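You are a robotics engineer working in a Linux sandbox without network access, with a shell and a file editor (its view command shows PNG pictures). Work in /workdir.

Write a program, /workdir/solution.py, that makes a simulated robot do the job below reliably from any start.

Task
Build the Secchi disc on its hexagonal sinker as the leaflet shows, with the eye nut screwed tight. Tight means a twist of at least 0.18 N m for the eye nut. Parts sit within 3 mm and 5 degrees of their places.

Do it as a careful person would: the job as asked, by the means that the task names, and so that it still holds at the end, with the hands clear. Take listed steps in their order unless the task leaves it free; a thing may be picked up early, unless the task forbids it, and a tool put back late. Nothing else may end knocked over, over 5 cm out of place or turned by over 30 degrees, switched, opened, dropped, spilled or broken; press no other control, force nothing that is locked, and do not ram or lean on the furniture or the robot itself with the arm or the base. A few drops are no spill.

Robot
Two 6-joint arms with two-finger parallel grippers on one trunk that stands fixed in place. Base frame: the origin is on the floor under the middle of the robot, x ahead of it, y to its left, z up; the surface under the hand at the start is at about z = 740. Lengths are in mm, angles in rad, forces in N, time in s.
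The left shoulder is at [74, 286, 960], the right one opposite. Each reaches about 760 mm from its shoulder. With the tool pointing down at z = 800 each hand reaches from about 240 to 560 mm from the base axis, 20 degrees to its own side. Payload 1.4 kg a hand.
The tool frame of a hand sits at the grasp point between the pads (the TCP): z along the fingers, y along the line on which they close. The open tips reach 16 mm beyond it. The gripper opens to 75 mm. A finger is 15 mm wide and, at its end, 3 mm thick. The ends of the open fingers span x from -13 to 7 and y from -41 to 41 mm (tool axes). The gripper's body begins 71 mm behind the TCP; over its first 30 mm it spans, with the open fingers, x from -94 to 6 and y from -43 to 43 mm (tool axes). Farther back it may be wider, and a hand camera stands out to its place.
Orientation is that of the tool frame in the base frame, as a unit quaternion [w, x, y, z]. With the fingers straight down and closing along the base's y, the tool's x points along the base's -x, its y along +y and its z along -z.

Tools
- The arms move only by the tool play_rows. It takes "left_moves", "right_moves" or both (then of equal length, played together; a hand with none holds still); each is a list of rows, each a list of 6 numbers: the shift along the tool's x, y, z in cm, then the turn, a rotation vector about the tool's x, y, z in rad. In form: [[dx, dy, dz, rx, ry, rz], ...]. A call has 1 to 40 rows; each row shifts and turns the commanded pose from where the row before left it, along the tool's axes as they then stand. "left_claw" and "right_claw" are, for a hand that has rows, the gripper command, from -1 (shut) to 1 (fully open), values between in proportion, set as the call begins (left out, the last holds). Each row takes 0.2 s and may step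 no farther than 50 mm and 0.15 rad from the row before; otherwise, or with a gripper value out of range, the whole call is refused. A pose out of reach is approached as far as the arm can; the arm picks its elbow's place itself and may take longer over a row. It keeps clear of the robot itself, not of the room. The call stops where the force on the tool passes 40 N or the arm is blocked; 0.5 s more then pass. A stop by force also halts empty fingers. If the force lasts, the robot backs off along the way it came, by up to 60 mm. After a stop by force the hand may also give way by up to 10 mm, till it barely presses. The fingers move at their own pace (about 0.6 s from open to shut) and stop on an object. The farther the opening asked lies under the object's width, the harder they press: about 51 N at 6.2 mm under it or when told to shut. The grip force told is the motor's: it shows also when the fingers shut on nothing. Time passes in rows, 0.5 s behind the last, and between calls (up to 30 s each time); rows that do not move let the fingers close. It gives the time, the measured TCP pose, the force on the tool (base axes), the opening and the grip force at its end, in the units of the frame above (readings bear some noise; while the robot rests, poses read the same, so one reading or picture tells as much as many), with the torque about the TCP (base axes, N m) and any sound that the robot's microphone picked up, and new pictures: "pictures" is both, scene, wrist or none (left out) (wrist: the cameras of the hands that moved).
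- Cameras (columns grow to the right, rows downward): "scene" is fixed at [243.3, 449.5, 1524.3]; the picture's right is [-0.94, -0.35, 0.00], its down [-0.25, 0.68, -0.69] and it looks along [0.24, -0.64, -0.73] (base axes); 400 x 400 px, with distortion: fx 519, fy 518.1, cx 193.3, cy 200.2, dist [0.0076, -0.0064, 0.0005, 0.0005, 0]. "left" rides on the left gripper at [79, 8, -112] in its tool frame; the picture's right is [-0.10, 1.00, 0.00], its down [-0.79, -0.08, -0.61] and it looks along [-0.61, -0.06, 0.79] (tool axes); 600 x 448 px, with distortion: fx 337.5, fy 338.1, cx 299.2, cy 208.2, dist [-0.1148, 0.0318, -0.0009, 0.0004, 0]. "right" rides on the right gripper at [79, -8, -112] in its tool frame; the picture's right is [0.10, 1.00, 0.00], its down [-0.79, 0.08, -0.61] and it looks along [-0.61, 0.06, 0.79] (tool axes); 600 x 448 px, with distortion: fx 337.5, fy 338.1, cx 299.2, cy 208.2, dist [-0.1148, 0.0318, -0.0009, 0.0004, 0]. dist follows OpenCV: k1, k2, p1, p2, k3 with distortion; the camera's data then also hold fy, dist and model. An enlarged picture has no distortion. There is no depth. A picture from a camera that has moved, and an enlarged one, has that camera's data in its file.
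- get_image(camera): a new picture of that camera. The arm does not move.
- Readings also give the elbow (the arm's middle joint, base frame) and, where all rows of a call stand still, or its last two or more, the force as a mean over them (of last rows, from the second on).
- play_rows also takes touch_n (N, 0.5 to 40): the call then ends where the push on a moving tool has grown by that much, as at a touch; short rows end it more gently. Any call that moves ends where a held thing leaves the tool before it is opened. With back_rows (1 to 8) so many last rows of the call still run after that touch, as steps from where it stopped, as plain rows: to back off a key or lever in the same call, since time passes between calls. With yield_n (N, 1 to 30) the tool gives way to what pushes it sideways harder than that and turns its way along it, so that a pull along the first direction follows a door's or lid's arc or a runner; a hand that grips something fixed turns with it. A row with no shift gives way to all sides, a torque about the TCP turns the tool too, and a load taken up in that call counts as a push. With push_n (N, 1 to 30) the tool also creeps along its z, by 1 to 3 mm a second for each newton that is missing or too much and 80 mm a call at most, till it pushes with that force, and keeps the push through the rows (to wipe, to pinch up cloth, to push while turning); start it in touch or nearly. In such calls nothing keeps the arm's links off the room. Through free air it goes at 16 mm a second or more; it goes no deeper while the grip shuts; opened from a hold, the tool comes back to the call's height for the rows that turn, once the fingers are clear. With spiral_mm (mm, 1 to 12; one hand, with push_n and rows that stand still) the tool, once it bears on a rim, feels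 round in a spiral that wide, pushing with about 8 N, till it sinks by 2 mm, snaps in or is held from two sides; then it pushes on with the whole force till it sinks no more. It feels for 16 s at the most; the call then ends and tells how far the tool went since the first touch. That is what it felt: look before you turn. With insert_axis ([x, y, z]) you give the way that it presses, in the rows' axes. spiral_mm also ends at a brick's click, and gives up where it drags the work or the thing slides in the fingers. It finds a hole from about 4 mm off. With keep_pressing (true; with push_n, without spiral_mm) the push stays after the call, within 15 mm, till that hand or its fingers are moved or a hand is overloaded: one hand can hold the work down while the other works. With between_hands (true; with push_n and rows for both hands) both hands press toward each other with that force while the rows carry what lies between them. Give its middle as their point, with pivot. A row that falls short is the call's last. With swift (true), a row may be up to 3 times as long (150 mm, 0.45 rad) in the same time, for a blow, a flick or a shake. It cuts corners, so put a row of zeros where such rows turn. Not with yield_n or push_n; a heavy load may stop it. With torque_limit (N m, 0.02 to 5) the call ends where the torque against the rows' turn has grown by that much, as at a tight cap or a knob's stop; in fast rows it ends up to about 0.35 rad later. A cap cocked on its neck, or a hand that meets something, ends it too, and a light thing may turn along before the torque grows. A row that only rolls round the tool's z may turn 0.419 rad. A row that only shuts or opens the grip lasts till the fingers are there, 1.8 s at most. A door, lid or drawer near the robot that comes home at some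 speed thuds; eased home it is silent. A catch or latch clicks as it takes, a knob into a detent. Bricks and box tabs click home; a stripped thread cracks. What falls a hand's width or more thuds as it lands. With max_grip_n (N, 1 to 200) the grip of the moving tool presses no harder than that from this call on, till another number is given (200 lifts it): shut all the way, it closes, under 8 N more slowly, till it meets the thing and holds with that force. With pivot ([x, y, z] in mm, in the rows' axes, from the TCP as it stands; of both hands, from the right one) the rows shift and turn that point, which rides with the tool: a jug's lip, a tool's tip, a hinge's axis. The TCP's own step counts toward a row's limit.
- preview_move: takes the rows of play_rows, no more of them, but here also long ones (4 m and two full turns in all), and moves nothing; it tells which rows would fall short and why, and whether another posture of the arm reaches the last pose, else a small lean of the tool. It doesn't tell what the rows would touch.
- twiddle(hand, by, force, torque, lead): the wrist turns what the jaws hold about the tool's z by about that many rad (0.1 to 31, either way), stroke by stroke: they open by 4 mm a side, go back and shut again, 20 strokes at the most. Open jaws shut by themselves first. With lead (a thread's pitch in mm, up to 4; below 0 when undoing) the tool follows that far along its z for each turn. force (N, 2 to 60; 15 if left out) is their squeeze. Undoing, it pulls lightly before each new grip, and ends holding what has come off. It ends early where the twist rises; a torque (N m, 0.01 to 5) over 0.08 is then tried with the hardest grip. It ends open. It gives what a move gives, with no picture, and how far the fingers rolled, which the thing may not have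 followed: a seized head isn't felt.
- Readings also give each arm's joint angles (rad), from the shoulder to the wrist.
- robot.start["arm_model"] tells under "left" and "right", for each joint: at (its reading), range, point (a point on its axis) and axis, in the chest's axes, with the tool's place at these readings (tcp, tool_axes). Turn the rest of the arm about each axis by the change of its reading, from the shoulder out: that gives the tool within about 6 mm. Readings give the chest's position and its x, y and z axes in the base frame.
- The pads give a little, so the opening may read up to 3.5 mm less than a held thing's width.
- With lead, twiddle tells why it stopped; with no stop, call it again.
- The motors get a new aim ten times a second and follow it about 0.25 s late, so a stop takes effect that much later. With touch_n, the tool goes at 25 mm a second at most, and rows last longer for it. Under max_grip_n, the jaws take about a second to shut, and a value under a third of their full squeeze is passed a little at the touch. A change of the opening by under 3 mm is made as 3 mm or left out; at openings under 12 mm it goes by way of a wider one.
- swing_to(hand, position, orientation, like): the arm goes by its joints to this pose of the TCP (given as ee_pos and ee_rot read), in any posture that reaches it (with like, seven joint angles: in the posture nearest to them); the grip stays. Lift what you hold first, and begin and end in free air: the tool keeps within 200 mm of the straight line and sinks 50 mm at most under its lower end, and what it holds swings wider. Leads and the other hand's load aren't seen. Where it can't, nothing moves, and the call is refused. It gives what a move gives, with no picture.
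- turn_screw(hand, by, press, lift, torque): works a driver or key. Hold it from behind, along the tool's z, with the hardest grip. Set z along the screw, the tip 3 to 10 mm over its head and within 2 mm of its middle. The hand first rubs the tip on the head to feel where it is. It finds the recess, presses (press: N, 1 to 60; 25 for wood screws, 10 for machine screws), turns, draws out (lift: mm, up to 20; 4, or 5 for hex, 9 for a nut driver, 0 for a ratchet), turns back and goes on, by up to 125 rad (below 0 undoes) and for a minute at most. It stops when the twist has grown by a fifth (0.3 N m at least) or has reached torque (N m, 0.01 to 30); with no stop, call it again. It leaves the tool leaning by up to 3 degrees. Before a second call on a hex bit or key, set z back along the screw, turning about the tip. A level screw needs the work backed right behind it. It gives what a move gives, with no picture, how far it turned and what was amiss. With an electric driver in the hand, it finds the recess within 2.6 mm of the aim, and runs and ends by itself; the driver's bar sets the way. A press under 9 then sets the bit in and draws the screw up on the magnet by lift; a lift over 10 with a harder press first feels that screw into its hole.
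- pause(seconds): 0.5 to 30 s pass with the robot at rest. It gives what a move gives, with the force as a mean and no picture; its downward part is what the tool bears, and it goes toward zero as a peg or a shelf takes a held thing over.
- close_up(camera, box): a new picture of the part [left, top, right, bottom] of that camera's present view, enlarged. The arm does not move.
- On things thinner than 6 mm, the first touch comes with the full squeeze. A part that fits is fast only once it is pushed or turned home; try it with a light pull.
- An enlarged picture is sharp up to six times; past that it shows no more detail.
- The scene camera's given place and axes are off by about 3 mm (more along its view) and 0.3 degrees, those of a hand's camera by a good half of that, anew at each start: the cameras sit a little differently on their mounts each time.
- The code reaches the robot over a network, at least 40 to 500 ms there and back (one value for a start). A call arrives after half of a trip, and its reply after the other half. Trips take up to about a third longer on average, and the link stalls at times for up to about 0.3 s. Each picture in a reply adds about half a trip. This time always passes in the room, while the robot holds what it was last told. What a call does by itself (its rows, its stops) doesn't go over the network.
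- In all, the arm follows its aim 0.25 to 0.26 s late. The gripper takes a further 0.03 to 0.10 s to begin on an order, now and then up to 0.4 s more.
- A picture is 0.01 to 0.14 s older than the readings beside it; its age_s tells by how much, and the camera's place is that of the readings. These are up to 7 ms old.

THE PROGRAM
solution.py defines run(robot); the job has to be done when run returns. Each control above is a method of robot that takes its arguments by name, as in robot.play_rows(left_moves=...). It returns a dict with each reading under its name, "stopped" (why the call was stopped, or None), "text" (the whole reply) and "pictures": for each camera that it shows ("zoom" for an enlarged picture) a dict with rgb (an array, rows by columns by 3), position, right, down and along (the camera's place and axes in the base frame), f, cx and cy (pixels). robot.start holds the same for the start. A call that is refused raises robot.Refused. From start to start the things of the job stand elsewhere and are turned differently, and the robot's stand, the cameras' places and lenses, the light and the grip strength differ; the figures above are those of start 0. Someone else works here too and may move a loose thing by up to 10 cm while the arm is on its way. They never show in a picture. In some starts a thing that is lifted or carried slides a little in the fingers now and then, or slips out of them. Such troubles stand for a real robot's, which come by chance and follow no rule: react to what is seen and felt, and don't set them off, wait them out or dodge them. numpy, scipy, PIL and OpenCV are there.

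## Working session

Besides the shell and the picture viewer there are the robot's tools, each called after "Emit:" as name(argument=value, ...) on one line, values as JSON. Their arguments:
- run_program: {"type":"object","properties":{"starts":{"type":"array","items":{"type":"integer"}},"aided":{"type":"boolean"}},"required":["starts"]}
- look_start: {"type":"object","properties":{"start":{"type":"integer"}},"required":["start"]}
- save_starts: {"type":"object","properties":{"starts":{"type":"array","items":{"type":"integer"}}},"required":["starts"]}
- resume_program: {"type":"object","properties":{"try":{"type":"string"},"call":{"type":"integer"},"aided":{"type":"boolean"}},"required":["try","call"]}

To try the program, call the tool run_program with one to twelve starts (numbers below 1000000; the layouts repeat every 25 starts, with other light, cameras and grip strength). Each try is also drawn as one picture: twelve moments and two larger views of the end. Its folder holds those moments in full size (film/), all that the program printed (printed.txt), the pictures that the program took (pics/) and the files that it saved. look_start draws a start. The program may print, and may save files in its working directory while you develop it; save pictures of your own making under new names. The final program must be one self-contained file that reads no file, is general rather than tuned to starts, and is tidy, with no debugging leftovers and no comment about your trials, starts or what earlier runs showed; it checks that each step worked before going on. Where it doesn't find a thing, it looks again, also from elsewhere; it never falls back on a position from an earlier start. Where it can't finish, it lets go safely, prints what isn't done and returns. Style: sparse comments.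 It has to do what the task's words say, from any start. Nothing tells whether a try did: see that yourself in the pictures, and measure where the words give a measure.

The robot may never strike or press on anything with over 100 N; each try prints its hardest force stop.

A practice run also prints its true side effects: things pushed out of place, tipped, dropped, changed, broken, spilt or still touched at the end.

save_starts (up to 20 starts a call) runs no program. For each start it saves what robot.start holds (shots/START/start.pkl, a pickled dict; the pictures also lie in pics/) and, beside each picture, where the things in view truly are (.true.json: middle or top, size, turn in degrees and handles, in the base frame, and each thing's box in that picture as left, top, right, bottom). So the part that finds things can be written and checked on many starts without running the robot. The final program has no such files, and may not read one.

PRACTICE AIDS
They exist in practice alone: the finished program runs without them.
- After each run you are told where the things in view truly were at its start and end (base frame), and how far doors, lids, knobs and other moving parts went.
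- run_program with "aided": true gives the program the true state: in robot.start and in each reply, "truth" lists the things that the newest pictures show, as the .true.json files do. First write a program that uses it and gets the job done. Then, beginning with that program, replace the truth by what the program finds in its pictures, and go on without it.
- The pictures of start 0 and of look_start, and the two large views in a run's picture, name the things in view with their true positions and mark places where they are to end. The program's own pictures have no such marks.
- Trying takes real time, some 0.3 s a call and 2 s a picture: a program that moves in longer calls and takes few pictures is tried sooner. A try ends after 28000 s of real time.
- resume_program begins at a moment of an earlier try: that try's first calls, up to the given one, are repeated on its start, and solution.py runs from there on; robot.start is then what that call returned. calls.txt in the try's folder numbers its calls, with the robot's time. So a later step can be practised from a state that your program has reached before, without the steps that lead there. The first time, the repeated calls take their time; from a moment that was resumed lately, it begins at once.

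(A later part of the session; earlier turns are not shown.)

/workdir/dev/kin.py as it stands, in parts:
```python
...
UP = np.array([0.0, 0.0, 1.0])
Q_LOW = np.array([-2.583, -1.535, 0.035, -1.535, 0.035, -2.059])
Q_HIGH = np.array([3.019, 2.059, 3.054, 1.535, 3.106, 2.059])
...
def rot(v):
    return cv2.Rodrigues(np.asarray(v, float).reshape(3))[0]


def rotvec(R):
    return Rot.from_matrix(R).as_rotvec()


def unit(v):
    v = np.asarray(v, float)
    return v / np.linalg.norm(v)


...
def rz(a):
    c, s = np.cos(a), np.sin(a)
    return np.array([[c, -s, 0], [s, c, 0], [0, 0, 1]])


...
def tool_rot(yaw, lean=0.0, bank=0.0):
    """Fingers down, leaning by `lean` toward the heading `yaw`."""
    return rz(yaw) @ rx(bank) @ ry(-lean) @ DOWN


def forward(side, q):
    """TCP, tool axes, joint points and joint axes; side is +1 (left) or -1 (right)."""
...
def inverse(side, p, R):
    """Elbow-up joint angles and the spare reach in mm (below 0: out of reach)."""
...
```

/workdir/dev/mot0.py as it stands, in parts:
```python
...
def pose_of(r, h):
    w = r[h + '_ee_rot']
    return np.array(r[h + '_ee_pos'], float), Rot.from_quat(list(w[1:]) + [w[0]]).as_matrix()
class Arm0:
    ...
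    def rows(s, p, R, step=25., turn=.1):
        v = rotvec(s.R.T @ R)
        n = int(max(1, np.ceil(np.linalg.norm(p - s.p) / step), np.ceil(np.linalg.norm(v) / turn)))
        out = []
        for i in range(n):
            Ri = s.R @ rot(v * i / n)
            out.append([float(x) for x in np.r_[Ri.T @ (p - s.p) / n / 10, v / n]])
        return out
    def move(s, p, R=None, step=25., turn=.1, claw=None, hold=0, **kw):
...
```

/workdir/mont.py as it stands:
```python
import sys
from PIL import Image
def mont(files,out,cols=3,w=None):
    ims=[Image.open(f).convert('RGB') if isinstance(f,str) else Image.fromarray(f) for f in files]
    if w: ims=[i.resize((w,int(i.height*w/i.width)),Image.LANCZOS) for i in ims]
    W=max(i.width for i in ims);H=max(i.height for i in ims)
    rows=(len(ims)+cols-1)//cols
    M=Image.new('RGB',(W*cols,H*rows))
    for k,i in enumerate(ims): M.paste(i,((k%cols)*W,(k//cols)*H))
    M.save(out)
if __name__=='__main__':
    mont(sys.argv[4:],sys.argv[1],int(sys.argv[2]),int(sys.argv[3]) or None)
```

View /workdir/m.png

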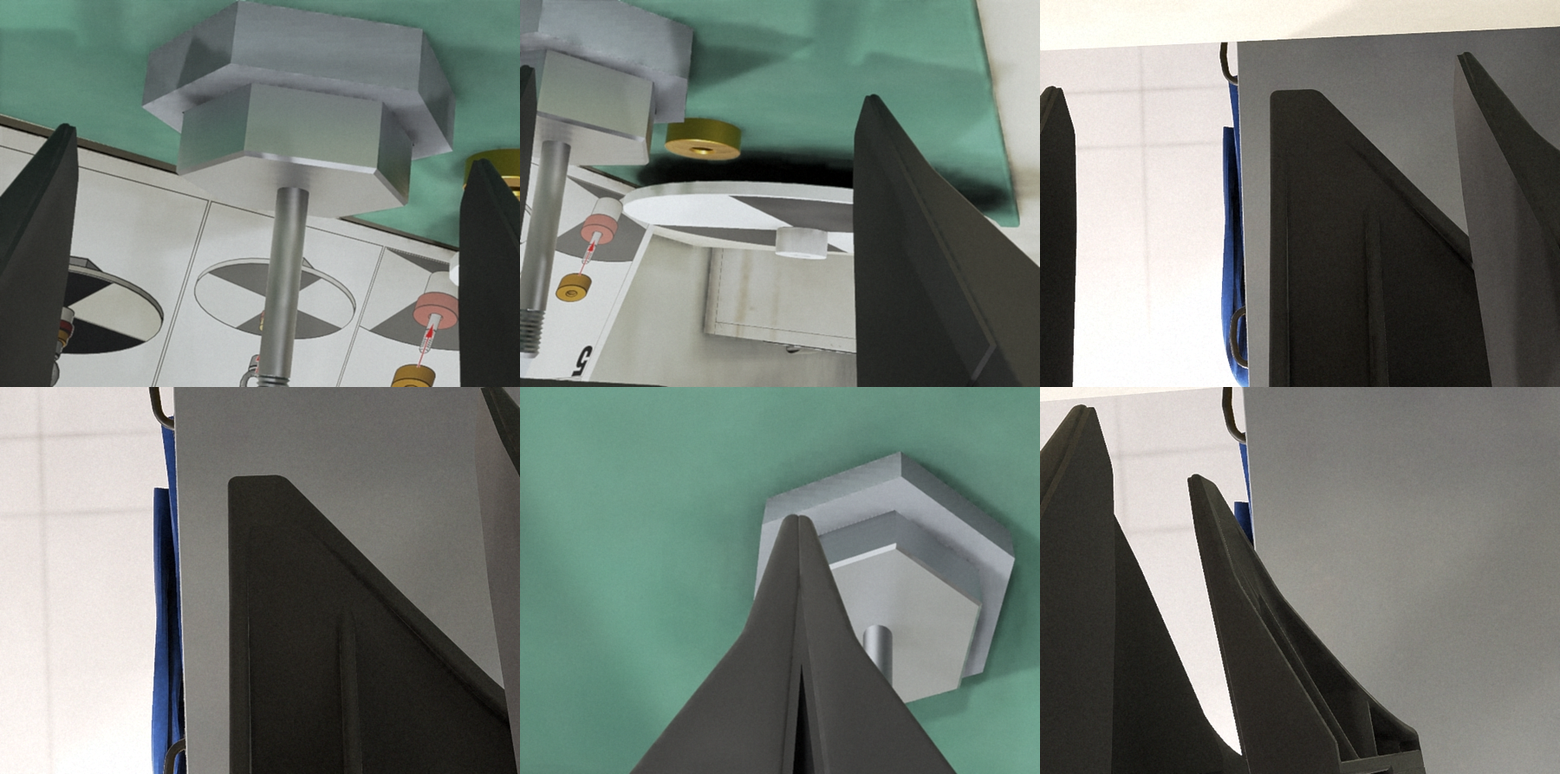

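```bash
cd /workdir; cat > dev/cam.py <<'E'


class View:
    """A picture with its camera; R's columns are the camera's right, down and along."""

    def __init__(self, pic):
        self.rgb = np.ascontiguousarray(pic['rgb'])
        self.h, self.w = self.rgb.shape[:2]
        self.t = np.array(pic['position'], float)
        u, _, vt = np.linalg.svd(np.array([pic['right'], pic['down'], pic['along']], float).T)
        self.R = u @ vt
        self.f = np.array([pic['f'], pic.get('fy', pic['f'])], float)
        self.c = np.array([pic['cx'], pic['cy']], float)
        self.dist = np.array(pic.get('dist', np.zeros(5)), float)
        self.smooth = cv2.GaussianBlur(self.rgb.astype(np.float32), (0, 0), 0.8)

    def pixels(self, C):
        """Pixels of points given in the camera's axes."""
        z = np.maximum(C[..., 2], 1.0)
        x, y = C[..., 0] / z, C[..., 1] / z
        k1, k2, p1, p2, _ = self.dist
        r2 = np.minimum(x * x + y * y, 2.0)
        g = 1 + k1 * r2 + k2 * r2 * r2
        xd = x * g + 2 * p1 * x * y + p2 * (r2 + 2 * x * x)
        yd = y * g + p1 * (r2 + 2 * y * y) + 2 * p2 * x * y
        return np.stack([xd, yd], -1) * self.f + self.c

    def project(self, X):
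        return self.pixels((np.asarray(X, float) - self.t) @ self.R)

    def rays(self, uv):
        uv = np.asarray(uv, float)
        xy = (uv - self.c) / self.f
        for _ in range(8 if self.dist.any() else 0):
            xy = xy + (uv - self.pixels(np.concatenate([xy, np.ones_like(xy[..., :1])], -1) * 10)) / self.f
        return np.concatenate([xy, np.ones_like(xy[..., :1])], -1) @ self.R.T

    def on_level(self, uv, z):
        d = self.rays(uv)
        return self.t + d * ((z - self.t[2]) / np.minimum(d[..., 2:], -1e-6))

    def inside(self, uv, margin=0):
        return ((uv[..., 0] >= margin) & (uv[..., 0] <= self.w - 1 - margin)
                & (uv[..., 1] >= margin) & (uv[..., 1] <= self.h - 1 - margin))


def sample(image, uv):
    """Bilinear values of an image at an (n, m, 2) array of pixels."""
    uv = uv.astype(np.float32)
    return cv2.remap(image, uv[..., 0], uv[..., 1], cv2.INTER_LINEAR, borderMode=cv2.BORDER_REPLICATE)
E
cat > dv.py <<'E'
import json,pickle,glob,os,sys,numpy as np,cv2
from PIL import Image
np.set_printoptions(precision=2,suppress=True,linewidth=170)
def load_mods(*names):
    g={}
    exec(''.join(open(f'/workdir/dev/{n}.py').read() for n in names),g)
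    return g
def pic(path):
    path=path.replace('.png','')
    d=json.load(open(path+'.json'));d['rgb']=np.array(Image.open(path+'.png').convert('RGB'));return d
def dots(img,uv,col=(255,0,255),k=1,r=1):
    for u,v in np.reshape(uv,(-1,2)):
        if np.isfinite(u) and abs(u)<1e4 and abs(v)<1e4: cv2.circle(img,(int(round(((u+.5)*k-.5)*16)),int(round(((v+.5)*k-.5)*16))),int(r*16),col,-1,cv2.LINE_AA,4)
    return img
def big(img,k): return cv2.resize(img,None,fx=k,fy=k,interpolation=cv2.INTER_CUBIC)
def grid(img,k=2,step=50):
    I=big(img,k)
    for x in range(0,img.shape[1],step):
        cv2.line(I,(x*k,0),(x*k,8),(255,255,0));cv2.putText(I,str(x),(x*k+2,18),0,.4,(255,255,0))
    for y in range(0,img.shape[0],step):
        cv2.line(I,(0,y*k),(8,y*k),(255,255,0));cv2.putText(I,str(y),(10,y*k+4),0,.4,(255,255,0))
    return I
from mont import mont
E
cat > t.py <<'E'
from dv import *
globals().update(load_mods('kin','cam'))
from scipy.optimize import least_squares
# manual correspondences (montage px -> picture px)
v=View(pic('runs/006_start7/pics/003_zoom'));k=600/520
w=View(pic('runs/004_start7/pics/006_zoom'));kk=400/520
def hexv(af,z,i): a=np.radians(30+60*i+ROT); return np.array([492+af/np.sqrt(3)*np.cos(a),-20+af/np.sqrt(3)*np.sin(a),z])
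ROT=30
for nm,p,z in [('hex',[(808,691),(868,738),(850,814),(777,844),(712,797),(731,720)],778),('sock',[(804,674),(886,744),(864,849),(760,889),(678,815),(700,712)],762),('stud',[(791,766)],778),('tip',[(819,721)],835)]:
    X=w.on_level((np.array(p)-[520,520])*kk,z);print(nm,X.mean(0));print((X-X.mean(0))[:,:2].T, np.linalg.norm(X-X.mean(0),axis=1))
w=View(pic('runs/004_start7/pics/007_zoom'))
print(w.on_level((np.array([(1287,760),(1341,760),(1305,760),(1323,760)])-[1040,520])*kk,784))
print(w.on_level((np.array([(1119,760),(1511,770),(1355,587),(1273,955),(1123,728),(1506,807)])-[1040,520])*kk,769))
print(w.on_level((np.array([(1166,556),(1075,928)])-[1040,520])*kk,748))
E
python3 t.py
```

```text
hex [500.36 -18.91 778.  ]
[[ 28.65  16.21 -12.32 -28.4  -16.55  12.42]
 [ -0.83 -24.66 -23.37  -0.25  25.22  23.88]] [28.66 29.51 26.42 28.41 30.17 26.92]
sock [499.69 -18.58 762.  ]
[[ 40.46  21.06 -18.69 -40.9  -20.5   18.58]
 [ -0.56 -34.06 -33.2    0.38  34.    33.44]] [40.46 40.04 38.1  40.9  39.7  38.26]
stud [500.77 -18.83 778.  ]
[[0.]
 [0.]] [0.]
tip [501.06 -18.21 835.  ]
[[0.]
 [0.]] [0.]
[[497.59 205.27 784.  ]
 [503.37 178.6  784.  ]
 [499.52 196.38 784.  ]
 [501.45 187.49 784.  ]]
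[[483.76 291.1  769.  ]
 [521.15  93.51 769.  ]
 [600.92 192.74 769.  ]
 [400.87 191.43 769.  ]
 [500.83 293.08 769.  ]
 [501.38  92.09 769.  ]]
[[604.9  296.99 748.  ]
 [397.15 296.34 748.  ]]
```

```bash
cd /workdir; cat > dev/fit0.py <<'E'


def seg(a, b, n):
    a, b = np.asarray(a, float), np.asarray(b, float)
    s = (np.arange(n) + 0.5)[:, None] / n * 0.9 + 0.05
    return a + s * (b - a), np.tile(unit(b - a), (n, 1))


def edge_search(view, uv, normal, reach, cue):
    """Offsets along the normals to the best edges, and their strengths."""
    steps = np.arange(-reach - 2, reach + 2.1, 0.5)
    tangent = normal[:, ::-1] * [1, -1]
    at = uv[:, None] + steps[None, :, None] * normal[:, None]
    prof = sum(sample(view.smooth, at + k * tangent[:, None]) for k in (-1.5, 0, 1.5)) / 3
    grad = prof[:, 2:] - prof[:, :-2]
    signed = np.abs(cue).sum(1) > 0
    score = np.where(signed[:, None], np.maximum(np.einsum('nkc,nc->nk', grad, cue), 0), np.linalg.norm(grad, axis=2) / 1.7)
    steps = steps[1:-1]
    peak = np.zeros_like(score, bool)
    peak[:, 1:-1] = (score[:, 1:-1] >= score[:, :-2]) & (score[:, 1:-1] > score[:, 2:])
    merit = peak * score / (score + 6) * np.exp(-0.5 * (steps / (0.7 * reach)) ** 2)
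    k = np.clip(merit.argmax(1), 1, len(steps) - 2)
    n = np.arange(len(k))
    a, b, c = score[n, k - 1], score[n, k], score[n, k + 1]
    return steps[k] + 0.25 * (a - c) / np.minimum(a - 2 * b + c, -1e-6), b * peak[n, k]


def fit_edges(views, model, x0, sigma, reaches, noise=1.0, start=None):
    x = np.array(x0 if start is None else start, float)
    sigma = np.asarray(sigma, float)
    for reach in reaches:
        found = []
        for view, (C, T, ok, cue) in zip(views, model(x)):
            uv = view.pixels(C)
            d = view.pixels(C + 0.1 * T) - uv
            normal = d[:, ::-1] * [1, -1] / np.maximum(np.linalg.norm(d, axis=1), 1e-9)[:, None]
            ok = np.flatnonzero(ok & view.inside(uv, 3) & (C[:, 2] > 20) & (np.hypot(C[:,0],C[:,1])<1.35*C[:,2]))
            if not len(ok):
                found.append((ok, np.zeros((0, 2)), np.zeros((0, 2)), np.zeros(0))); continue
            off, s = edge_search(view, uv[ok], normal[ok], reach, cue[ok])
            found.append((ok, uv[ok] + off[:, None] * normal[ok], normal[ok], np.clip((s - 1.5) / 4, 0, 1)))

        def residual(x):
            return np.concatenate([((v.pixels(m[0][f[0]]) - f[1]) * f[2]).sum(1) for v, m, f in zip(views, model(x), found)])
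        w0 = np.concatenate([f[3] for f in found])
        r = residual(x)
        J = np.stack([(residual(x + 0.01 * s * e) - r) / 0.01 for s, e in zip(sigma, np.eye(len(x)))], 1)
        dx = np.zeros(len(x))
        scale = max(0.6, reach / 5)
        for c in (2, 1.4, 1, 1, 1):
            w = w0 / (1 + ((r + J @ dx) / (c * scale)) ** 2) ** 2 / max(noise, scale) ** 2
            H = J.T @ (J * w[:, None]) + np.eye(len(x))
            dx = -np.linalg.solve(H, J.T @ (w * r) + (x - x0) / sigma)
        x = x + dx * sigma
    r = r + J @ dx
    return x, np.linalg.inv(H) * np.outer(sigma, sigma), r, w0, found

GREEN = np.array([-0.7, 1.0, -0.3])
G = dict(hex_r=28.87, hex_h=30., sock_r=40., sock_h=14., stud_r=4., hub_r=14., disc_t=5., disc_r=100., bev=0.5)

def circle(c, r, n):
    a = (np.arange(n) + .5) * 2 * np.pi / n
    e = np.stack([np.cos(a), np.sin(a), 0 * a], 1)
    return np.asarray(c, float) + r * e, np.cross(UP, e), e

def world_edges(S, eye, g=G, board=True, disc=True):
    """S: sinker foot on the board."""
    out = []
    def add(PT, ok=True, cue=(0, 0, 0)):
        n = len(PT[0]); out.append((PT[0], PT[1], np.broadcast_to(ok, n), np.tile(cue, (n, 1))))
    for r, z0, z1 in ((g['sock_r'], 0, g['sock_h']), (g['hex_r'], g['sock_h'], g['hex_h'])):
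        V = [S + r * np.array([np.cos(a), np.sin(a), 0]) for a in np.arange(7) * np.pi / 3]
        face = [((V[i] + V[i + 1]) / 2 - S) @ (eye - V[i]) > 0 for i in range(6)]
        for i in range(6):
            add(seg(V[i] + z1 * UP, V[i + 1] + z1 * UP, 10))
            add(seg(V[i] + z0 * UP, V[i] + z1 * UP, 5), face[i] or face[i - 1])
            if z0 == 0: add(seg(V[i], V[i + 1], 10), face[i])
    side = unit(np.cross(UP, eye - S))
    for k in (-1, 1):
        add(seg(S + k * g['stud_r'] * side + g['hex_h'] * UP, S + k * g['stud_r'] * side + 74 * UP, 14))
    if board:
        B = S + [0, 50, 0]
        V = [B + [105 * a, 265 * b, 0] for a, b in ((1, 1), (-1, 1), (-1, -1), (1, -1), (1, 1))]
        for i in range(4):
            n = np.cross(unit(V[i + 1] - V[i]), UP)
            dz = -7.3 if n @ (eye - V[i]) > 0 else -0.6
            add(seg(V[i] + dz * UP - .4 * n, V[i + 1] + dz * UP - .4 * n, 80 if i % 2 == 0 else 32), True, GREEN)
    if disc:
        D = S + [0, 210, 16]
        P, T, e = circle(D, g['disc_r'], 60)
        near = ((eye - P) * e).sum(1) > 0
        add((P + np.where(near, 0, g['disc_t'])[:, None] * UP, T))
        for a in range(4):
            e = rz(a * np.pi / 2)[:, 0]
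            add(seg(D + g['disc_t'] * UP + 20 * e, D + g['disc_t'] * UP + 100 * e, 8))
    return [np.concatenate(k) for k in zip(*out)]
E
cat > t.py <<'E'
from dv import *
globals().update(load_mods('kin','cam','fit0'))
from scipy.optimize import least_squares
S=np.array([492,-20,748.])
v=View(pic('runs/006_start7/pics/003_zoom'));k=600/520
def hv(r,z,i): a=np.radians(60*i); return S+[r*np.cos(a),r*np.sin(a),z]
obs=[(40,0,4,(237,0)),(40,0,3,(421,28)),(40,0,5,(146,66)),(40,14,3,(424,88)),(40,14,5,(143,103)),(40,14,2,(454,152)),(28.87,30,4,(244,153)),(28.87,30,3,(379,170)),(28.87,30,5,(179,170)),(28.87,30,2,(410,200))]
def res(x):
    R=rot(x[:3])@v.R;t=v.t+x[3:6]
    return np.concatenate([v.pixels((hv(r,z,i)-t)@R)-np.array(p)*k for r,z,i,p in obs])
s=least_squares(res,np.zeros(6));print(np.degrees(s.x[:3]),s.x[3:],s.fun)
keys=['hex_h','sock_r','sock_h','stud_r']
def model(x):
    R=rot(x[:3])@v.R;t=v.t+x[3:6];g=dict(G,**dict(zip(keys,x[6:])))
    P,T,ok,cue=world_edges(S,t,g,False,False)
    return [((P-t)@R,T@R,ok,cue)]
x,C,r,w,f=fit_edges([v],model,np.r_[s.x,[G[k] for k in keys]],[.05]*3+[10]*3+[3]*4,[8,6,4,3,2])
print(np.degrees(x[:3]),x[3:],np.sqrt(np.diag(C)))
m=model(x)[0]
Image.fromarray(dots(big(v.rgb,2),v.pixels(m[0][m[2]]),k=2)).save('m.png')
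E
python3 t.py
```

```text
[-3.28  1.97 -2.03] [-1.49 -1.7   2.68] [  1.67  -0.28   2.13  -1.79   3.39 -11.06  -5.47  -0.81  -1.19   6.76  -0.07  -3.11   3.05  -0.33  -1.98  -0.97   0.48   7.18  -1.9    4.78]
[-3.88  1.39 -1.9 ] [ 0.6   0.91  0.83 28.98 39.28 13.93  3.83] [0.   0.   0.   0.38 0.36 0.44 0.11 0.1  0.11 0.05]
```

View /workdir/m.png

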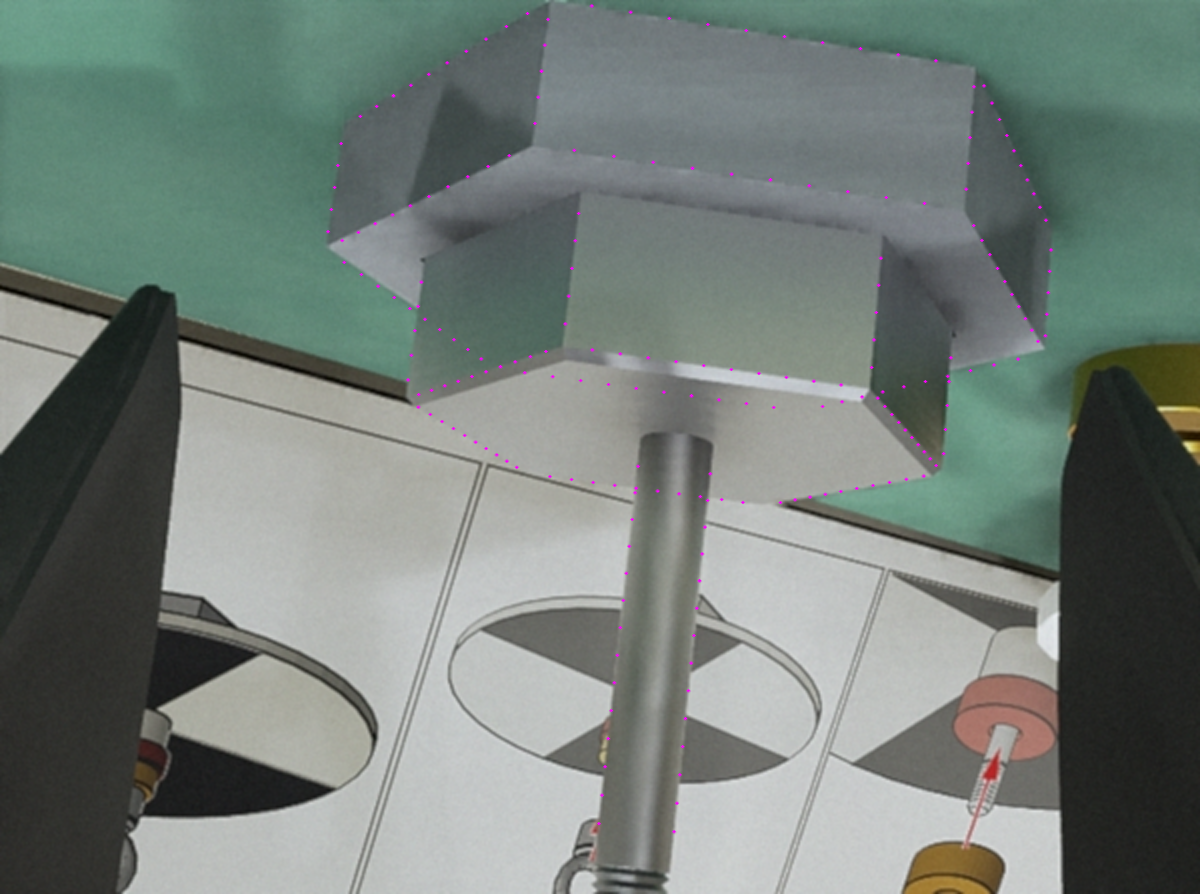

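```bash
cd /workdir
cat > dev/e3.py <<'E'
def run(robot):
    rng=np.random.default_rng(1)
    arms=[Arm0(robot,'left'),Arm0(robot,'right')]
    S=np.array([492,-20,790.])
    log=[]
    for a in arms: a.move([260,a.side*420,980])
    for a in arms[::-1]:
        k=0
        while k<22:
            az=np.arctan2(S[1]-300*a.side,S[0]-60)
            yaw=az+rng.uniform(-1.1,1.1);lean=rng.uniform(0,.75)
            R=tool_rot(yaw,lean,rng.uniform(-.15,.15))
            look=R@unit([-.68,0,.73])
            p=S+rng.uniform(-50,50,3)*[1,1,0]-look*rng.uniform(170,300)-R@[79,0,-112]
            q,sp=inverse(a.side,p,R)
            if p[2]<865 or sp<8 or (q<Q_LOW+.1).any() or (q>Q_HIGH-.1).any() or p[0]>520 or p[0]<250: continue
            ok=all(inverse(a.side,a.p+(p-a.p)*s,a.R@rot(rotvec(a.R.T@R)*s))[1]>3 for s in (.25,.5,.75))
            if not ok: continue
            k+=1
            r=a.move(p,R,hold=1,pictures='wrist');log.append((a.h,a.p,a.R,r))
            if k%5==0:
                for dq in ([.03,0,0,0,.05,.05],[-.03,0,0,0,-.05,-.05],[0,-.03,-.03,-.05,0,0],[0,.02,.02,.05,0,0]):
                    p2,R2,_,_=forward(a.side,q+dq)
                    a.move(p2,R2);r=a.move(p,R,hold=1,pictures='wrist');log.append((a.h,a.p,a.R,r))
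        a.move([260,a.side*420,980],tool_rot(0))
    pickle.dump(log,open('log.pkl','wb'))
E
cat dev/kin.py dev/mot0.py dev/e3.py > solution.py
```

```text
(no output)
```

Emit:
run_program(starts=[7,32,57])

```text
start 7: the program ran to its end; ended at 210 s after 112 calls; force stops 0; side effects: none; picture: runs/007_start7/film.png
truly, at the start (base frame, mm): rubber cushion middle [515.0, -152.0, 752.0], turned -153.0 degrees; rubber cushion middle [384.0, -173.0, 751.0], turned 89.0 degrees; quartered disc middle [492.0, 190.0, 774.0], turned -90.0 degrees; brass collar middle [493.0, 66.0, 752.0], turned -103.0 degrees; eye nut middle [411.0, -253.0, 752.0], turned -21.0 degrees; hexagonal sinker middle [492.0, -20.0, 791.0], turned -90.0 degrees; green work board middle [492.0, 30.0, 757.0], turned -90.0 degrees
truly, at the end (base frame, mm): rubber cushion middle [515.0, -152.0, 752.0], turned -153.0 degrees; rubber cushion middle [384.0, -173.0, 751.0], turned 89.0 degrees; quartered disc middle [492.0, 190.0, 774.0], turned -90.0 degrees; brass collar middle [493.0, 66.0, 752.0], turned -103.0 degrees; eye nut middle [411.0, -253.0, 752.0], turned -21.0 degrees

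start 32: the program ran to its end; ended at 188 s after 112 calls; force stops 0; side effects: none; picture: runs/007_start32/film.png
truly, at the start (base frame, mm): rubber cushion middle [515.0, -152.0, 752.0], turned -153.0 degrees; rubber cushion middle [384.0, -173.0, 751.0], turned 89.0 degrees; quartered disc middle [492.0, 190.0, 774.0], turned -90.0 degrees; brass collar middle [493.0, 66.0, 752.0], turned -103.0 degrees; eye nut middle [411.0, -253.0, 752.0], turned -21.0 degrees; hexagonal sinker middle [492.0, -20.0, 791.0], turned -90.0 degrees; green work board middle [492.0, 30.0, 757.0], turned -90.0 degrees; secchi disc leaflet middle [690.0, 34.0, 883.0], turned -89.0 degrees
truly, at the end (base frame, mm): rubber cushion middle [515.0, -152.0, 752.0], turned -153.0 degrees; rubber cushion middle [384.0, -173.0, 751.0], turned 89.0 degrees; quartered disc middle [492.0, 190.0, 774.0], turned -90.0 degrees; brass collar middle [493.0, 66.0, 752.0], turned -103.0 degrees; eye nut middle [411.0, -253.0, 752.0], turned -21.0 degrees

start 57: the program ran to its end; ended at 181 s after 112 calls; force stops 0; side effects: none; picture: runs/007_start57/film.png
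truly, at the start (base frame, mm): rubber cushion middle [515.0, -152.0, 752.0], turned -153.0 degrees; rubber cushion middle [384.0, -173.0, 751.0], turned 89.0 degrees; quartered disc middle [492.0, 190.0, 774.0], turned -90.0 degrees; brass collar middle [493.0, 66.0, 752.0], turned -103.0 degrees; eye nut middle [411.0, -253.0, 752.0], turned -21.0 degrees; hexagonal sinker middle [492.0, -20.0, 791.0], turned -90.0 degrees; green work board middle [492.0, 30.0, 757.0], turned -90.0 degrees; secchi disc leaflet middle [690.0, 34.0, 883.0], turned -89.0 degrees
truly, at the end (base frame, mm): rubber cushion middle [515.0, -152.0, 752.0], turned -153.0 degrees; rubber cushion middle [384.0, -173.0, 751.0], turned 89.0 degrees; quartered disc middle [492.0, 190.0, 774.0], turned -90.0 degrees; brass collar middle [493.0, 66.0, 752.0], turned -103.0 degrees; eye nut middle [411.0, -253.0, 752.0], turned -21.0 degrees
```

```bash
cd /workdir; ls runs/007_start7 | head -20; cat > gt.py <<'E'
from dv import *
globals().update(load_mods('kin','cam','fit0'))
from scipy.optimize import minimize
G.update(sock_r=39.3,stud_r=3.9,hex_h=29.7)
def green(rgb):
    f=cv2.GaussianBlur(rgb.astype(np.float32),(0,0),1.2)
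    return (f[...,1]-f[...,0])/(f[...,1]+15), f.max(2)
def coarse(v,S):
    g,b=green(v.rgb)
    vv,uu=np.mgrid[3:v.h:7,3:v.w:7];uv=np.stack([uu,vv],-1).reshape(-1,2)
    gg=g[uv[:,1],uv[:,0]];bb=b[uv[:,1],uv[:,0]]
    w=np.where(gg>.17,1,np.where(bb>95,-1,0));uv=uv[w!=0];w=w[w!=0]
    d=v.rays(uv)
    def score(x,soft):
        D=d@rot(x).T
        def lev(z): return (v.t+D*((z-v.t[2])/np.minimum(D[:,2:],-1e-3))-S)[:,:2]
        P=lev(746);m=np.minimum(105-np.abs(P[:,0]),265-np.abs(P[:,1]-50))
        m=np.minimum(m,np.linalg.norm(lev(768)-[0,210],axis=1)-100)
        m=np.minimum(m,np.linalg.norm(lev(757),axis=1)-38)
        m=np.minimum(m,np.linalg.norm(lev(775),axis=1)-27)
        return -(w*np.tanh(m/soft)).mean()
    x=np.zeros(3)
    for soft in (15,4):
        x=minimize(score,x,args=(soft,),method='Nelder-Mead',options=dict(initial_simplex=x+np.r_[np.zeros((1,3)),np.eye(3)*soft*.003],xatol=1e-3,fatol=1e-4)).x
    return x
def locate(v,S):
    x0=np.r_[coarse(v,S),0,0,0]
    def model(x):
        R=rot(x[:3])@v.R;t=v.t+x[3:6]
        P,T,ok,cue=world_edges(S,t)
        return [((P-t)@R,T@R,ok,cue)]
    x,C,r,w,f=fit_edges([v],model,np.zeros(6),[.1]*3+[10]*3,[14,10,8,6,4,3,2,2],start=x0)
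    m=model(x)[0]
    return x,np.sqrt(np.diag(C)),((np.abs(r)<.8)*w).sum()/len(w),dots(v.rgb.copy(),v.pixels(m[0][m[2]&(m[0][:,2]>20)]))
if __name__=='__main__':
  S=np.array([492,-20,748.])
  for s in [7,32,57]:
    log=pickle.load(open(f'runs/007_start{s}/log.pkl','rb'));out=[];ims=[]
    for h,p,R,r in log:
        v=View(r['pictures'][h]);x,sd,q,im=locate(v,S);ims.append(im)
        out.append(dict(h=h,cmd=(p,R),q=np.delete(r[h+'_joint angles'],2),pos=r[h+'_ee_pos'],quat=r[h+'_ee_rot'],camR=v.R,camt=v.t,x=x,sd=sd,qual=q))
        if s==7 and len(out)<24: print(h,np.degrees(x[:3]),x[3:],np.degrees(sd[:3]),sd[3:],round(q,2))
    pickle.dump(out,open(f'gt{s}.pkl','wb'))
    if s==7: mont(ims[:24:4],'m.png',3,500)
E
python3 gt.py
```

```text
calls.txt
film
film.png
log.pkl
pics
printed.txt
solution.py
right [-4.5   0.35  0.04] [3.08 5.23 8.95] [0.19 0.2  0.08] [0.96 0.8  0.78] 0.51
right [-4.26 -1.64  0.27] [ 2.86  0.01 -8.17] [0.07 0.14 0.13] [0.53 0.73 0.66] 0.58
right [-4.54 -0.27  0.14] [0.4  4.07 2.33] [0.06 0.15 0.06] [0.61 0.38 0.55] 0.48
right [-4.61  0.62 -0.66] [2.98 3.8  7.48] [0.08 0.19 0.09] [0.81 0.49 0.6 ] 0.53
right [-4.64  0.47  0.48] [3.71 6.5  9.2 ] [0.12 0.18 0.08] [0.89 0.51 0.65] 0.53
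right [-4.7   0.54  0.58] [3.31 7.86 9.25] [0.12 0.18 0.08] [0.89 0.5  0.65] 0.55
right [-4.55  0.53  0.28] [3.24 4.52 8.78] [0.11 0.17 0.08] [0.84 0.47 0.63] 0.57
right [-4.7   0.53  0.34] [4.22 5.95 9.75] [0.12 0.18 0.08] [0.89 0.52 0.67] 0.56
right [-4.67  0.69  0.48] [4.49 5.14 8.6 ] [0.11 0.17 0.08] [0.83 0.45 0.6 ] 0.56
right [-4.39 -1.3   0.16] [ 1.99  0.58 -9.02] [0.1  0.14 0.13] [0.54 0.8  0.72] 0.55
right [-4.43 -0.88  0.18] [ 0.05  3.08 -1.23] [0.05 0.14 0.07] [0.57 0.39 0.43] 0.57
right [-4.49 -0.61  0.5 ] [1.21 3.01 2.46] [0.09 0.16 0.09] [0.64 0.62 0.57] 0.46
right [-4.59 -0.05  0.08] [1.68 5.98 7.6 ] [0.12 0.18 0.11] [0.87 0.55 0.69] 0.46
right [-4.38 -0.1  -0.48] [1.68 2.9  6.95] [0.11 0.16 0.09] [0.79 0.5  0.72] 0.47
right [-4.49  0.04 -0.2 ] [1.92 3.92 7.28] [0.13 0.2  0.1 ] [0.96 0.56 0.83] 0.46
right [-4.45 -0.01 -0.44] [2.03 2.19 7.33] [0.12 0.19 0.09] [0.89 0.53 0.81] 0.47
right [-4.49 -0.15 -0.37] [1.03 4.14 7.3 ] [0.11 0.18 0.09] [0.85 0.48 0.8 ] 0.5
right [-4.46 -0.07 -0.4 ] [1.97 2.34 6.6 ] [0.13 0.17 0.1 ] [0.81 0.6  0.8 ] 0.43
right [-4.64 -0.81 -0.28] [ 2.52  2.62 -6.36] [0.09 0.14 0.16] [0.78 0.99 0.61] 0.51
right [-4.54  0.24  0.49] [2.69 6.87 8.43] [0.13 0.19 0.1 ] [1.01 0.58 0.65] 0.51
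right [-4.35 -0.92  0.35] [ 0.45  1.53 -6.84] [0.08 0.14 0.09] [0.62 0.56 0.59] 0.63
right [-4.49 -1.47 -0.06] [ 1.77  0.78 -6.33] [0.04 0.12 0.09] [0.48 0.48 0.53] 0.51
right [-4.42 -1.32  0.2 ] [ 0.59  1.7  -9.63] [0.08 0.13 0.13] [0.56 0.79 0.55] 0.56
```

View /workdir/m.png

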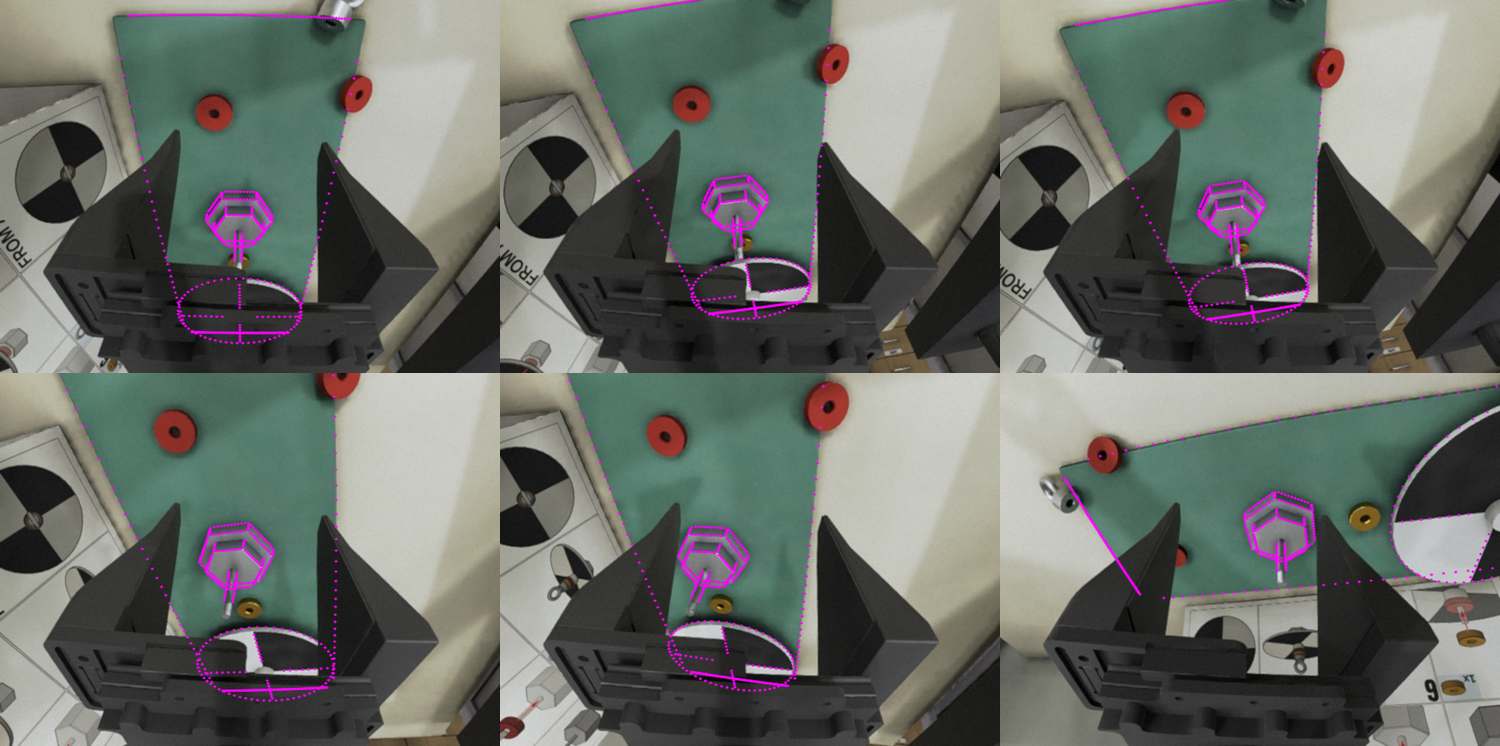

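```bash
cd /workdir; cat > reg.py <<'E'
from dv import *
globals().update(load_mods('kin'))
from scipy.optimize import least_squares
def tau(side,q):
    p,R,P,A=forward(side,q)
    coms=[((P[1]+P[2])/2,1.2,1),((P[2]+P[3])/2,1.0,2),((P[3]+P[4])/2,.45,3),(P[4]+20*R[:,2],.4,4),(p-30*R[:,0]-95*R[:,2],.65,5)]
    return np.array([sum(A[i]@np.cross(c-P[i],[0,0,-9.81*m]) for c,m,k in coms if k>=i) for i in range(6)])/1000
def run(data,side,use,show=False):
    names=[];sig=[]
    for n,k,s in [('off',6,.05),('mount',6,[.004]*3+[2]*3),('comp',6,.01),('back',6,.005),('base',6,[.01]*3+[3]*3),('len',2,2)]:
        if n in use: names+=[n]*k;sig+=list(np.broadcast_to(s,k))
    names=np.array(names);sig=np.array(sig)
    for i,d in enumerate(data):
        d['tau']=tau(side,d['q']);d['dir']=np.sign(np.round(d['q']-data[i-1]['q'],2)) if i else np.zeros(6)
    def res(x,raw=False):
        g=lambda n,k=6:x[names==n] if n in use else np.zeros(k)
        out=[]
        for d in data:
            w=d['quat'];Rr=Rot.from_quat(w[1:]+w[:1]).as_matrix();pr=np.array(d['pos'])
            q=inverse(side,pr,Rr)[0]
            p,R,P,_=forward(side,q+g('off')+g('comp')*d['tau']-g('back')*d['dir'])
            p=p+g('len',2)[0]*unit(P[2]-P[1])+g('len',2)[1]*unit(P[3]-P[2])
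            B=rot(g('base')[:3]);p=P[0]+B@(p-P[0])+g('base')[3:];R=B@R
            Rc=R@rot(g('mount')[:3])@Rr.T@d['camR'];tc=p+R@(Rr.T@(d['camt']-pr)+g('mount')[3:])
            Rt=rot(d['x'][:3])@d['camR'];tt=d['camt']+d['x'][3:]
            X=np.array([492,-20,770.])
            out.append(np.r_[np.degrees(rotvec(Rt@Rc.T)),Rc@Rt.T@(X-tt)+tc-X])
        out=np.array(out)
        return out if raw else np.r_[(out/[.15,.15,.15,.6,.6,.6]).ravel(),x/sig]
    s=least_squares(res,np.zeros(len(sig)),loss='soft_l1',x_scale=sig)
    r=res(s.x,True);print(use,'rms',1.48*np.median(np.abs(r),0))
    for n in use:
        v=s.x[names==n].copy()
        if show: print('     ',n,np.degrees(v) if n in('off','comp','back') else np.r_[np.degrees(v[:3]),v[3:]] if len(v)==6 else v)
    return r
if __name__=='__main__':
 for s in [7,32,57]:
  D=pickle.load(open(f'gt{s}.pkl','rb'))
  for h,side in [('right',-1),('left',1)]:
    data=[d for d in D if d['h']==h and d['qual']>.3];print('==',s,h,len(data))
    run(data,side,['off','mount'])
    r=run(data,side,['off','mount','comp','back'],True)
    if s==7: run(data,side,['off','mount','comp','back','base','len'])
E
python3 reg.py
```

```text
== 7 right 38
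['off', 'mount'] rms [0.14 0.15 0.13 1.19 1.56 1.6 ]
['off', 'mount', 'comp', 'back'] rms [0.1  0.09 0.14 0.68 0.75 0.73]
      off [ 0.84  3.13 -6.34  1.96  4.09  0.55]
      mount [ 0.   -0.09  0.03 -1.67 -0.93 -3.27]
      comp [-0.   -0.12  0.92  0.38 -0.25 -0.05]
      back [ 0.12 -0.01 -0.06  0.    0.05  0.08]
['off', 'mount', 'comp', 'back', 'base', 'len'] rms [0.1  0.09 0.13 0.56 0.61 0.3 ]
== 7 left 38
['off', 'mount'] rms [0.07 0.12 0.15 0.86 1.3  1.02]
['off', 'mount', 'comp', 'back'] rms [0.11 0.08 0.13 0.68 1.09 0.85]
      off [-0.82  1.32 -2.18  1.96 -0.61 -0.16]
      mount [ 0.07 -0.09 -0.04 -0.78  2.16  0.64]
      comp [-0.   -0.04  0.21  0.96 -0.01  0.01]
      back [ 0.08 -0.01 -0.02  0.01  0.03  0.08]
['off', 'mount', 'comp', 'back', 'base', 'len'] rms [0.08 0.07 0.08 0.41 0.82 0.33]
== 32 right 38
['off', 'mount'] rms [0.16 0.14 0.12 0.89 1.42 1.83]
['off', 'mount', 'comp', 'back'] rms [0.1  0.14 0.08 0.86 1.01 0.92]
      off [ 0.95  3.66 -5.47  1.95  4.1   0.63]
      mount [ 0.17 -0.33  0.   -2.05  0.24 -5.53]
      comp [-0.   -0.15  0.7   0.24 -0.5  -0.01]
      back [ 0.11 -0.03 -0.07 -0.01  0.02  0.04]
== 32 left 38
['off', 'mount'] rms [0.09 0.12 0.14 0.71 1.36 1.15]
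['off', 'mount', 'comp', 'back'] rms [0.07 0.09 0.11 0.75 0.92 1.16]
      off [-0.79  0.91 -1.77  1.66 -0.61 -0.28]
      mount [-0.15 -0.07 -0.03 -0.75  1.44 -0.63]
      comp [-0.   -0.02  0.22  1.11  0.27 -0.01]
      back [ 0.1  -0.02 -0.03 -0.02  0.04  0.04]
== 57 right 38
['off', 'mount'] rms [0.11 0.14 0.14 0.99 1.63 1.88]
['off', 'mount', 'comp', 'back'] rms [0.11 0.13 0.13 0.74 1.06 0.9 ]
      off [ 0.94  3.62 -5.2   2.08  4.13  0.82]
      mount [ 0.12 -0.35  0.05 -2.31 -1.84 -4.37]
      comp [ 0.   -0.14  0.63  0.35 -0.48  0.02]
      back [ 0.11 -0.   -0.04 -0.02  0.05  0.1 ]
== 57 left 38
['off', 'mount'] rms [0.12 0.16 0.13 0.85 1.12 1.07]
['off', 'mount', 'comp', 'back'] rms [0.12 0.1  0.13 0.65 0.78 1.03]
      off [-0.78  0.68  0.13  1.81 -0.61 -0.16]
      mount [ 0.03  0.11 -0.01 -0.18  0.61  0.16]
      comp [ 0.   -0.   -0.18  0.77  0.25  0.01]
      back [ 0.1  -0.   -0.07 -0.03  0.05  0.09]
```

```bash
cd /workdir; cat > t.py <<'E'
from reg import *
for s in [7,57]:
  D=pickle.load(open(f'gt{s}.pkl','rb'))
  for h,side in [('right',-1),('left',1)]:
    data=[d for d in D if d['h']==h and d['qual']>.3];print('==',s,h,len(data))
    run(data,side,['off','mount','back','base'],True)
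    run(data,side,['off','mount','back','len'],False)
    run(data,side,['off','mount','back','base','comp','len'],s==7)
E
python3 t.py
```

```text
== 7 right 38
['off', 'mount', 'back', 'base'] rms [0.1  0.12 0.14 0.76 0.7  0.29]
      off [1.06 0.01 0.49 1.67 3.39 0.85]
      mount [-0.15 -0.07  0.02 -0.   -0.66 -1.88]
      back [ 0.11 -0.01  0.01  0.03  0.07  0.04]
      base [-0.68 -0.54  0.04  8.93  2.48 -2.75]
['off', 'mount', 'back', 'len'] rms [0.14 0.14 0.14 1.01 1.08 1.11]
['off', 'mount', 'back', 'base', 'comp', 'len'] rms [0.1  0.09 0.13 0.56 0.61 0.3 ]
      off [ 1.15 -0.02 -0.83  1.82  3.46  0.95]
      mount [-0.13 -0.07  0.02  0.12 -0.58 -0.02]
      back [ 0.1  -0.01 -0.03  0.01  0.07  0.04]
      base [-0.6  -0.52  0.04  9.38  2.08 -0.02]
      comp [-0.    0.02  0.2   0.79  0.11  0.  ]
      len [-1.56 -0.02]
== 7 left 38
['off', 'mount', 'back', 'base'] rms [0.09 0.11 0.08 0.55 1.   0.37]
      off [-0.25  0.58 -0.03  1.5  -1.19  0.42]
      mount [ 0.21 -0.12 -0.04 -0.03  1.69 -1.06]
      back [ 0.08  0.   -0.01  0.04  0.04  0.07]
      base [ 0.46 -0.66  0.01  5.74  2.99 -1.64]
['off', 'mount', 'back', 'len'] rms [0.12 0.13 0.12 0.76 1.08 0.87]
['off', 'mount', 'back', 'base', 'comp', 'len'] rms [0.08 0.07 0.08 0.41 0.82 0.33]
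      off [-0.27 -0.17  0.46  1.56 -1.18  0.41]
      mount [ 0.24 -0.03 -0.04  0.26  1.77  0.81]
      back [ 0.07  0.   -0.03  0.    0.04  0.07]
      base [ 0.41 -0.77  0.01  6.85  2.02 -0.21]
      comp [ 0.    0.06 -0.09  1.18  0.96  0.  ]
      len [-1.56  0.31]
== 57 right 38
['off', 'mount', 'back', 'base'] rms [0.09 0.11 0.16 0.71 0.99 0.34]
      off [1.13 0.27 0.44 1.7  3.45 1.08]
      mount [-0.03 -0.29  0.05 -0.61 -1.7  -2.26]
      back [ 0.1  -0.01 -0.    0.    0.07  0.07]
      base [-0.57 -0.66  0.04  9.25  2.98 -2.39]
['off', 'mount', 'back', 'len'] rms [0.14 0.15 0.13 0.77 0.86 1.12]
['off', 'mount', 'back', 'base', 'comp', 'len'] rms [0.11 0.1  0.16 0.58 1.05 0.35]
== 57 left 38
['off', 'mount', 'back', 'base'] rms [0.12 0.09 0.09 0.56 0.71 0.46]
      off [-0.26  0.79 -0.12  1.41 -1.07  0.38]
      mount [ 0.13  0.11 -0.01  0.03  0.2  -1.54]
      back [ 0.09 -0.01 -0.06 -0.    0.06  0.08]
      base [ 0.28 -0.62  0.01  3.92  3.52 -0.78]
['off', 'mount', 'back', 'len'] rms [0.1  0.12 0.12 0.78 0.75 1.05]
['off', 'mount', 'back', 'base', 'comp', 'len'] rms [0.1  0.07 0.09 0.5  0.67 0.44]
```

```bash
cd /workdir
cat > t.py <<'E'
from reg import *
for s in [7,32,57]:
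  D=pickle.load(open(f'gt{s}.pkl','rb'))
  for h,side in [('right',-1),('left',1)]:
    data=[d for d in D if d['h']==h]
    E=[];Dq=[];T=[]
    for i,d in enumerate(data):
        qc=inverse(side,*d['cmd'])[0]
        if i and np.abs(qc-qp).max()>1e-3: E.append(np.degrees(d['q']-qc));Dq.append(qc-qp);T.append(tau(side,qc))
        qp=qc
    E=np.array(E);Dq=np.array(Dq);T=np.array(T)
    print(s,h)
    print('  pos',np.array([E[Dq[:,j]>.02,j].mean() for j in range(6)]),np.array([E[Dq[:,j]>.02,j].std() for j in range(6)]))
    print('  neg',np.array([E[Dq[:,j]<-.02,j].mean() for j in range(6)]),np.array([E[Dq[:,j]<-.02,j].std() for j in range(6)]))
E
python3 t.py
```

```text
7 right
  pos [ 0.05 -0.48  0.06 -0.21 -0.2  -0.15] [0.11 0.25 0.45 0.28 0.13 0.2 ]
  neg [ 0.22  0.2   0.43 -0.05  0.31  0.21] [0.17 0.32 0.37 0.26 0.22 0.24]
7 left
  pos [-0.21 -0.34 -0.27 -0.3  -0.18 -0.3 ] [0.12 0.28 0.63 0.39 0.12 0.18]
  neg [0.04 0.63 0.3  0.19 0.29 0.12] [0.13 0.4  0.63 0.39 0.14 0.15]
32 right
  pos [-0.05 -0.49  0.11 -0.15 -0.32 -0.15] [0.07 0.22 0.37 0.18 0.14 0.1 ]
  neg [ 0.21  0.16  0.33 -0.05  0.15  0.29] [0.09 0.26 0.34 0.28 0.24 0.2 ]
32 left
  pos [-0.18 -0.51 -0.27 -0.42 -0.16 -0.12] [0.09 0.32 0.45 0.41 0.12 0.11]
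  neg [-0.04  0.46  0.46  0.23  0.31  0.23] [0.11 0.2  0.57 0.37 0.1  0.16]
57 right
  pos [-0.14 -0.21 -0.41  0.03 -0.31 -0.29] [0.1  0.37 0.45 0.33 0.1  0.18]
  neg [ 0.26  0.43 -0.09  0.11  0.12  0.32] [0.13 0.33 0.65 0.39 0.18 0.18]
57 left
  pos [-0.22 -0.36 -0.04 -0.36 -0.22 -0.27] [0.13 0.39 0.34 0.57 0.18 0.23]
  neg [0.01 0.44 0.43 0.14 0.26 0.13] [0.16 0.2  0.82 0.3  0.09 0.21]
```

```bash
cd /workdir; cat > dev/e4.py <<'E'
FR=np.radians([.13,.38,.22,.2,.22,.22])
def run(robot):
    np.set_printoptions(precision=2,suppress=True,linewidth=150)
    rng=np.random.default_rng(1)
    a=Arm0(robot,'right')
    a.move([450,-60,880],tool_rot(.6,.5))
    qm=lambda: inverse(-1,*pose_of(a.r,'right'))[0]
    qc=lambda: inverse(-1,a.p,a.R)[0]
    for mode in ['plain','half','kick','dither','jac']:
        E=[]
        for t in range(8):
            p=np.array([480,-30,860.])+rng.uniform(-25,25,3);R=tool_rot(.6+rng.uniform(-.2,.2),.5)
            qs=inverse(-1,p,R)[0];q0=qm()
            a.move(p,R,step=10)
            s=np.sign(qs-q0)*FR
            e=[]
            for it in range(7):
                d=p-pose_of(a.r,'right')[0];e.append(np.linalg.norm(d[:2]))
                if it==6: break
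                dq=qs-qm();q0=qm()
                if mode=='plain': c=dq
                if mode=='half': c=dq*.6
                if mode=='jac':
                    a.move(a.p+d*[.9,.9,.6]);continue
                if mode=='kick':
                    c=np.where(np.abs(dq)>.0008,dq*.8+np.sign(dq)*FR*.7-np.clip(s,-FR*.7,FR*.7),0)
                if mode=='dither':
                    c=dq*(it>0);rows=[]
                    q1=qc()+c
                    for k,amp in enumerate([1.6,1.4,1.2,1.,.8,.6,.4,.2,0]):
                        P,RR,_,_=forward(-1,q1+(-1)**k*amp*FR*1.3)
                        rows+=a.rows(P,RR)+[[0.]*6];a.p,a.R=P,RR
                    a.r=robot.play_rows(right_moves=rows);continue
                a.move(*forward(-1,qc()+c)[:2])
                s=np.clip(s+c-(qm()-q0),-FR,FR)
            E.append(e)
        print(mode,np.mean(E,0),np.max(E,0))
E
cat dev/kin.py dev/mot0.py dev/e4.py > solution.py
```

```text
(no output)
```

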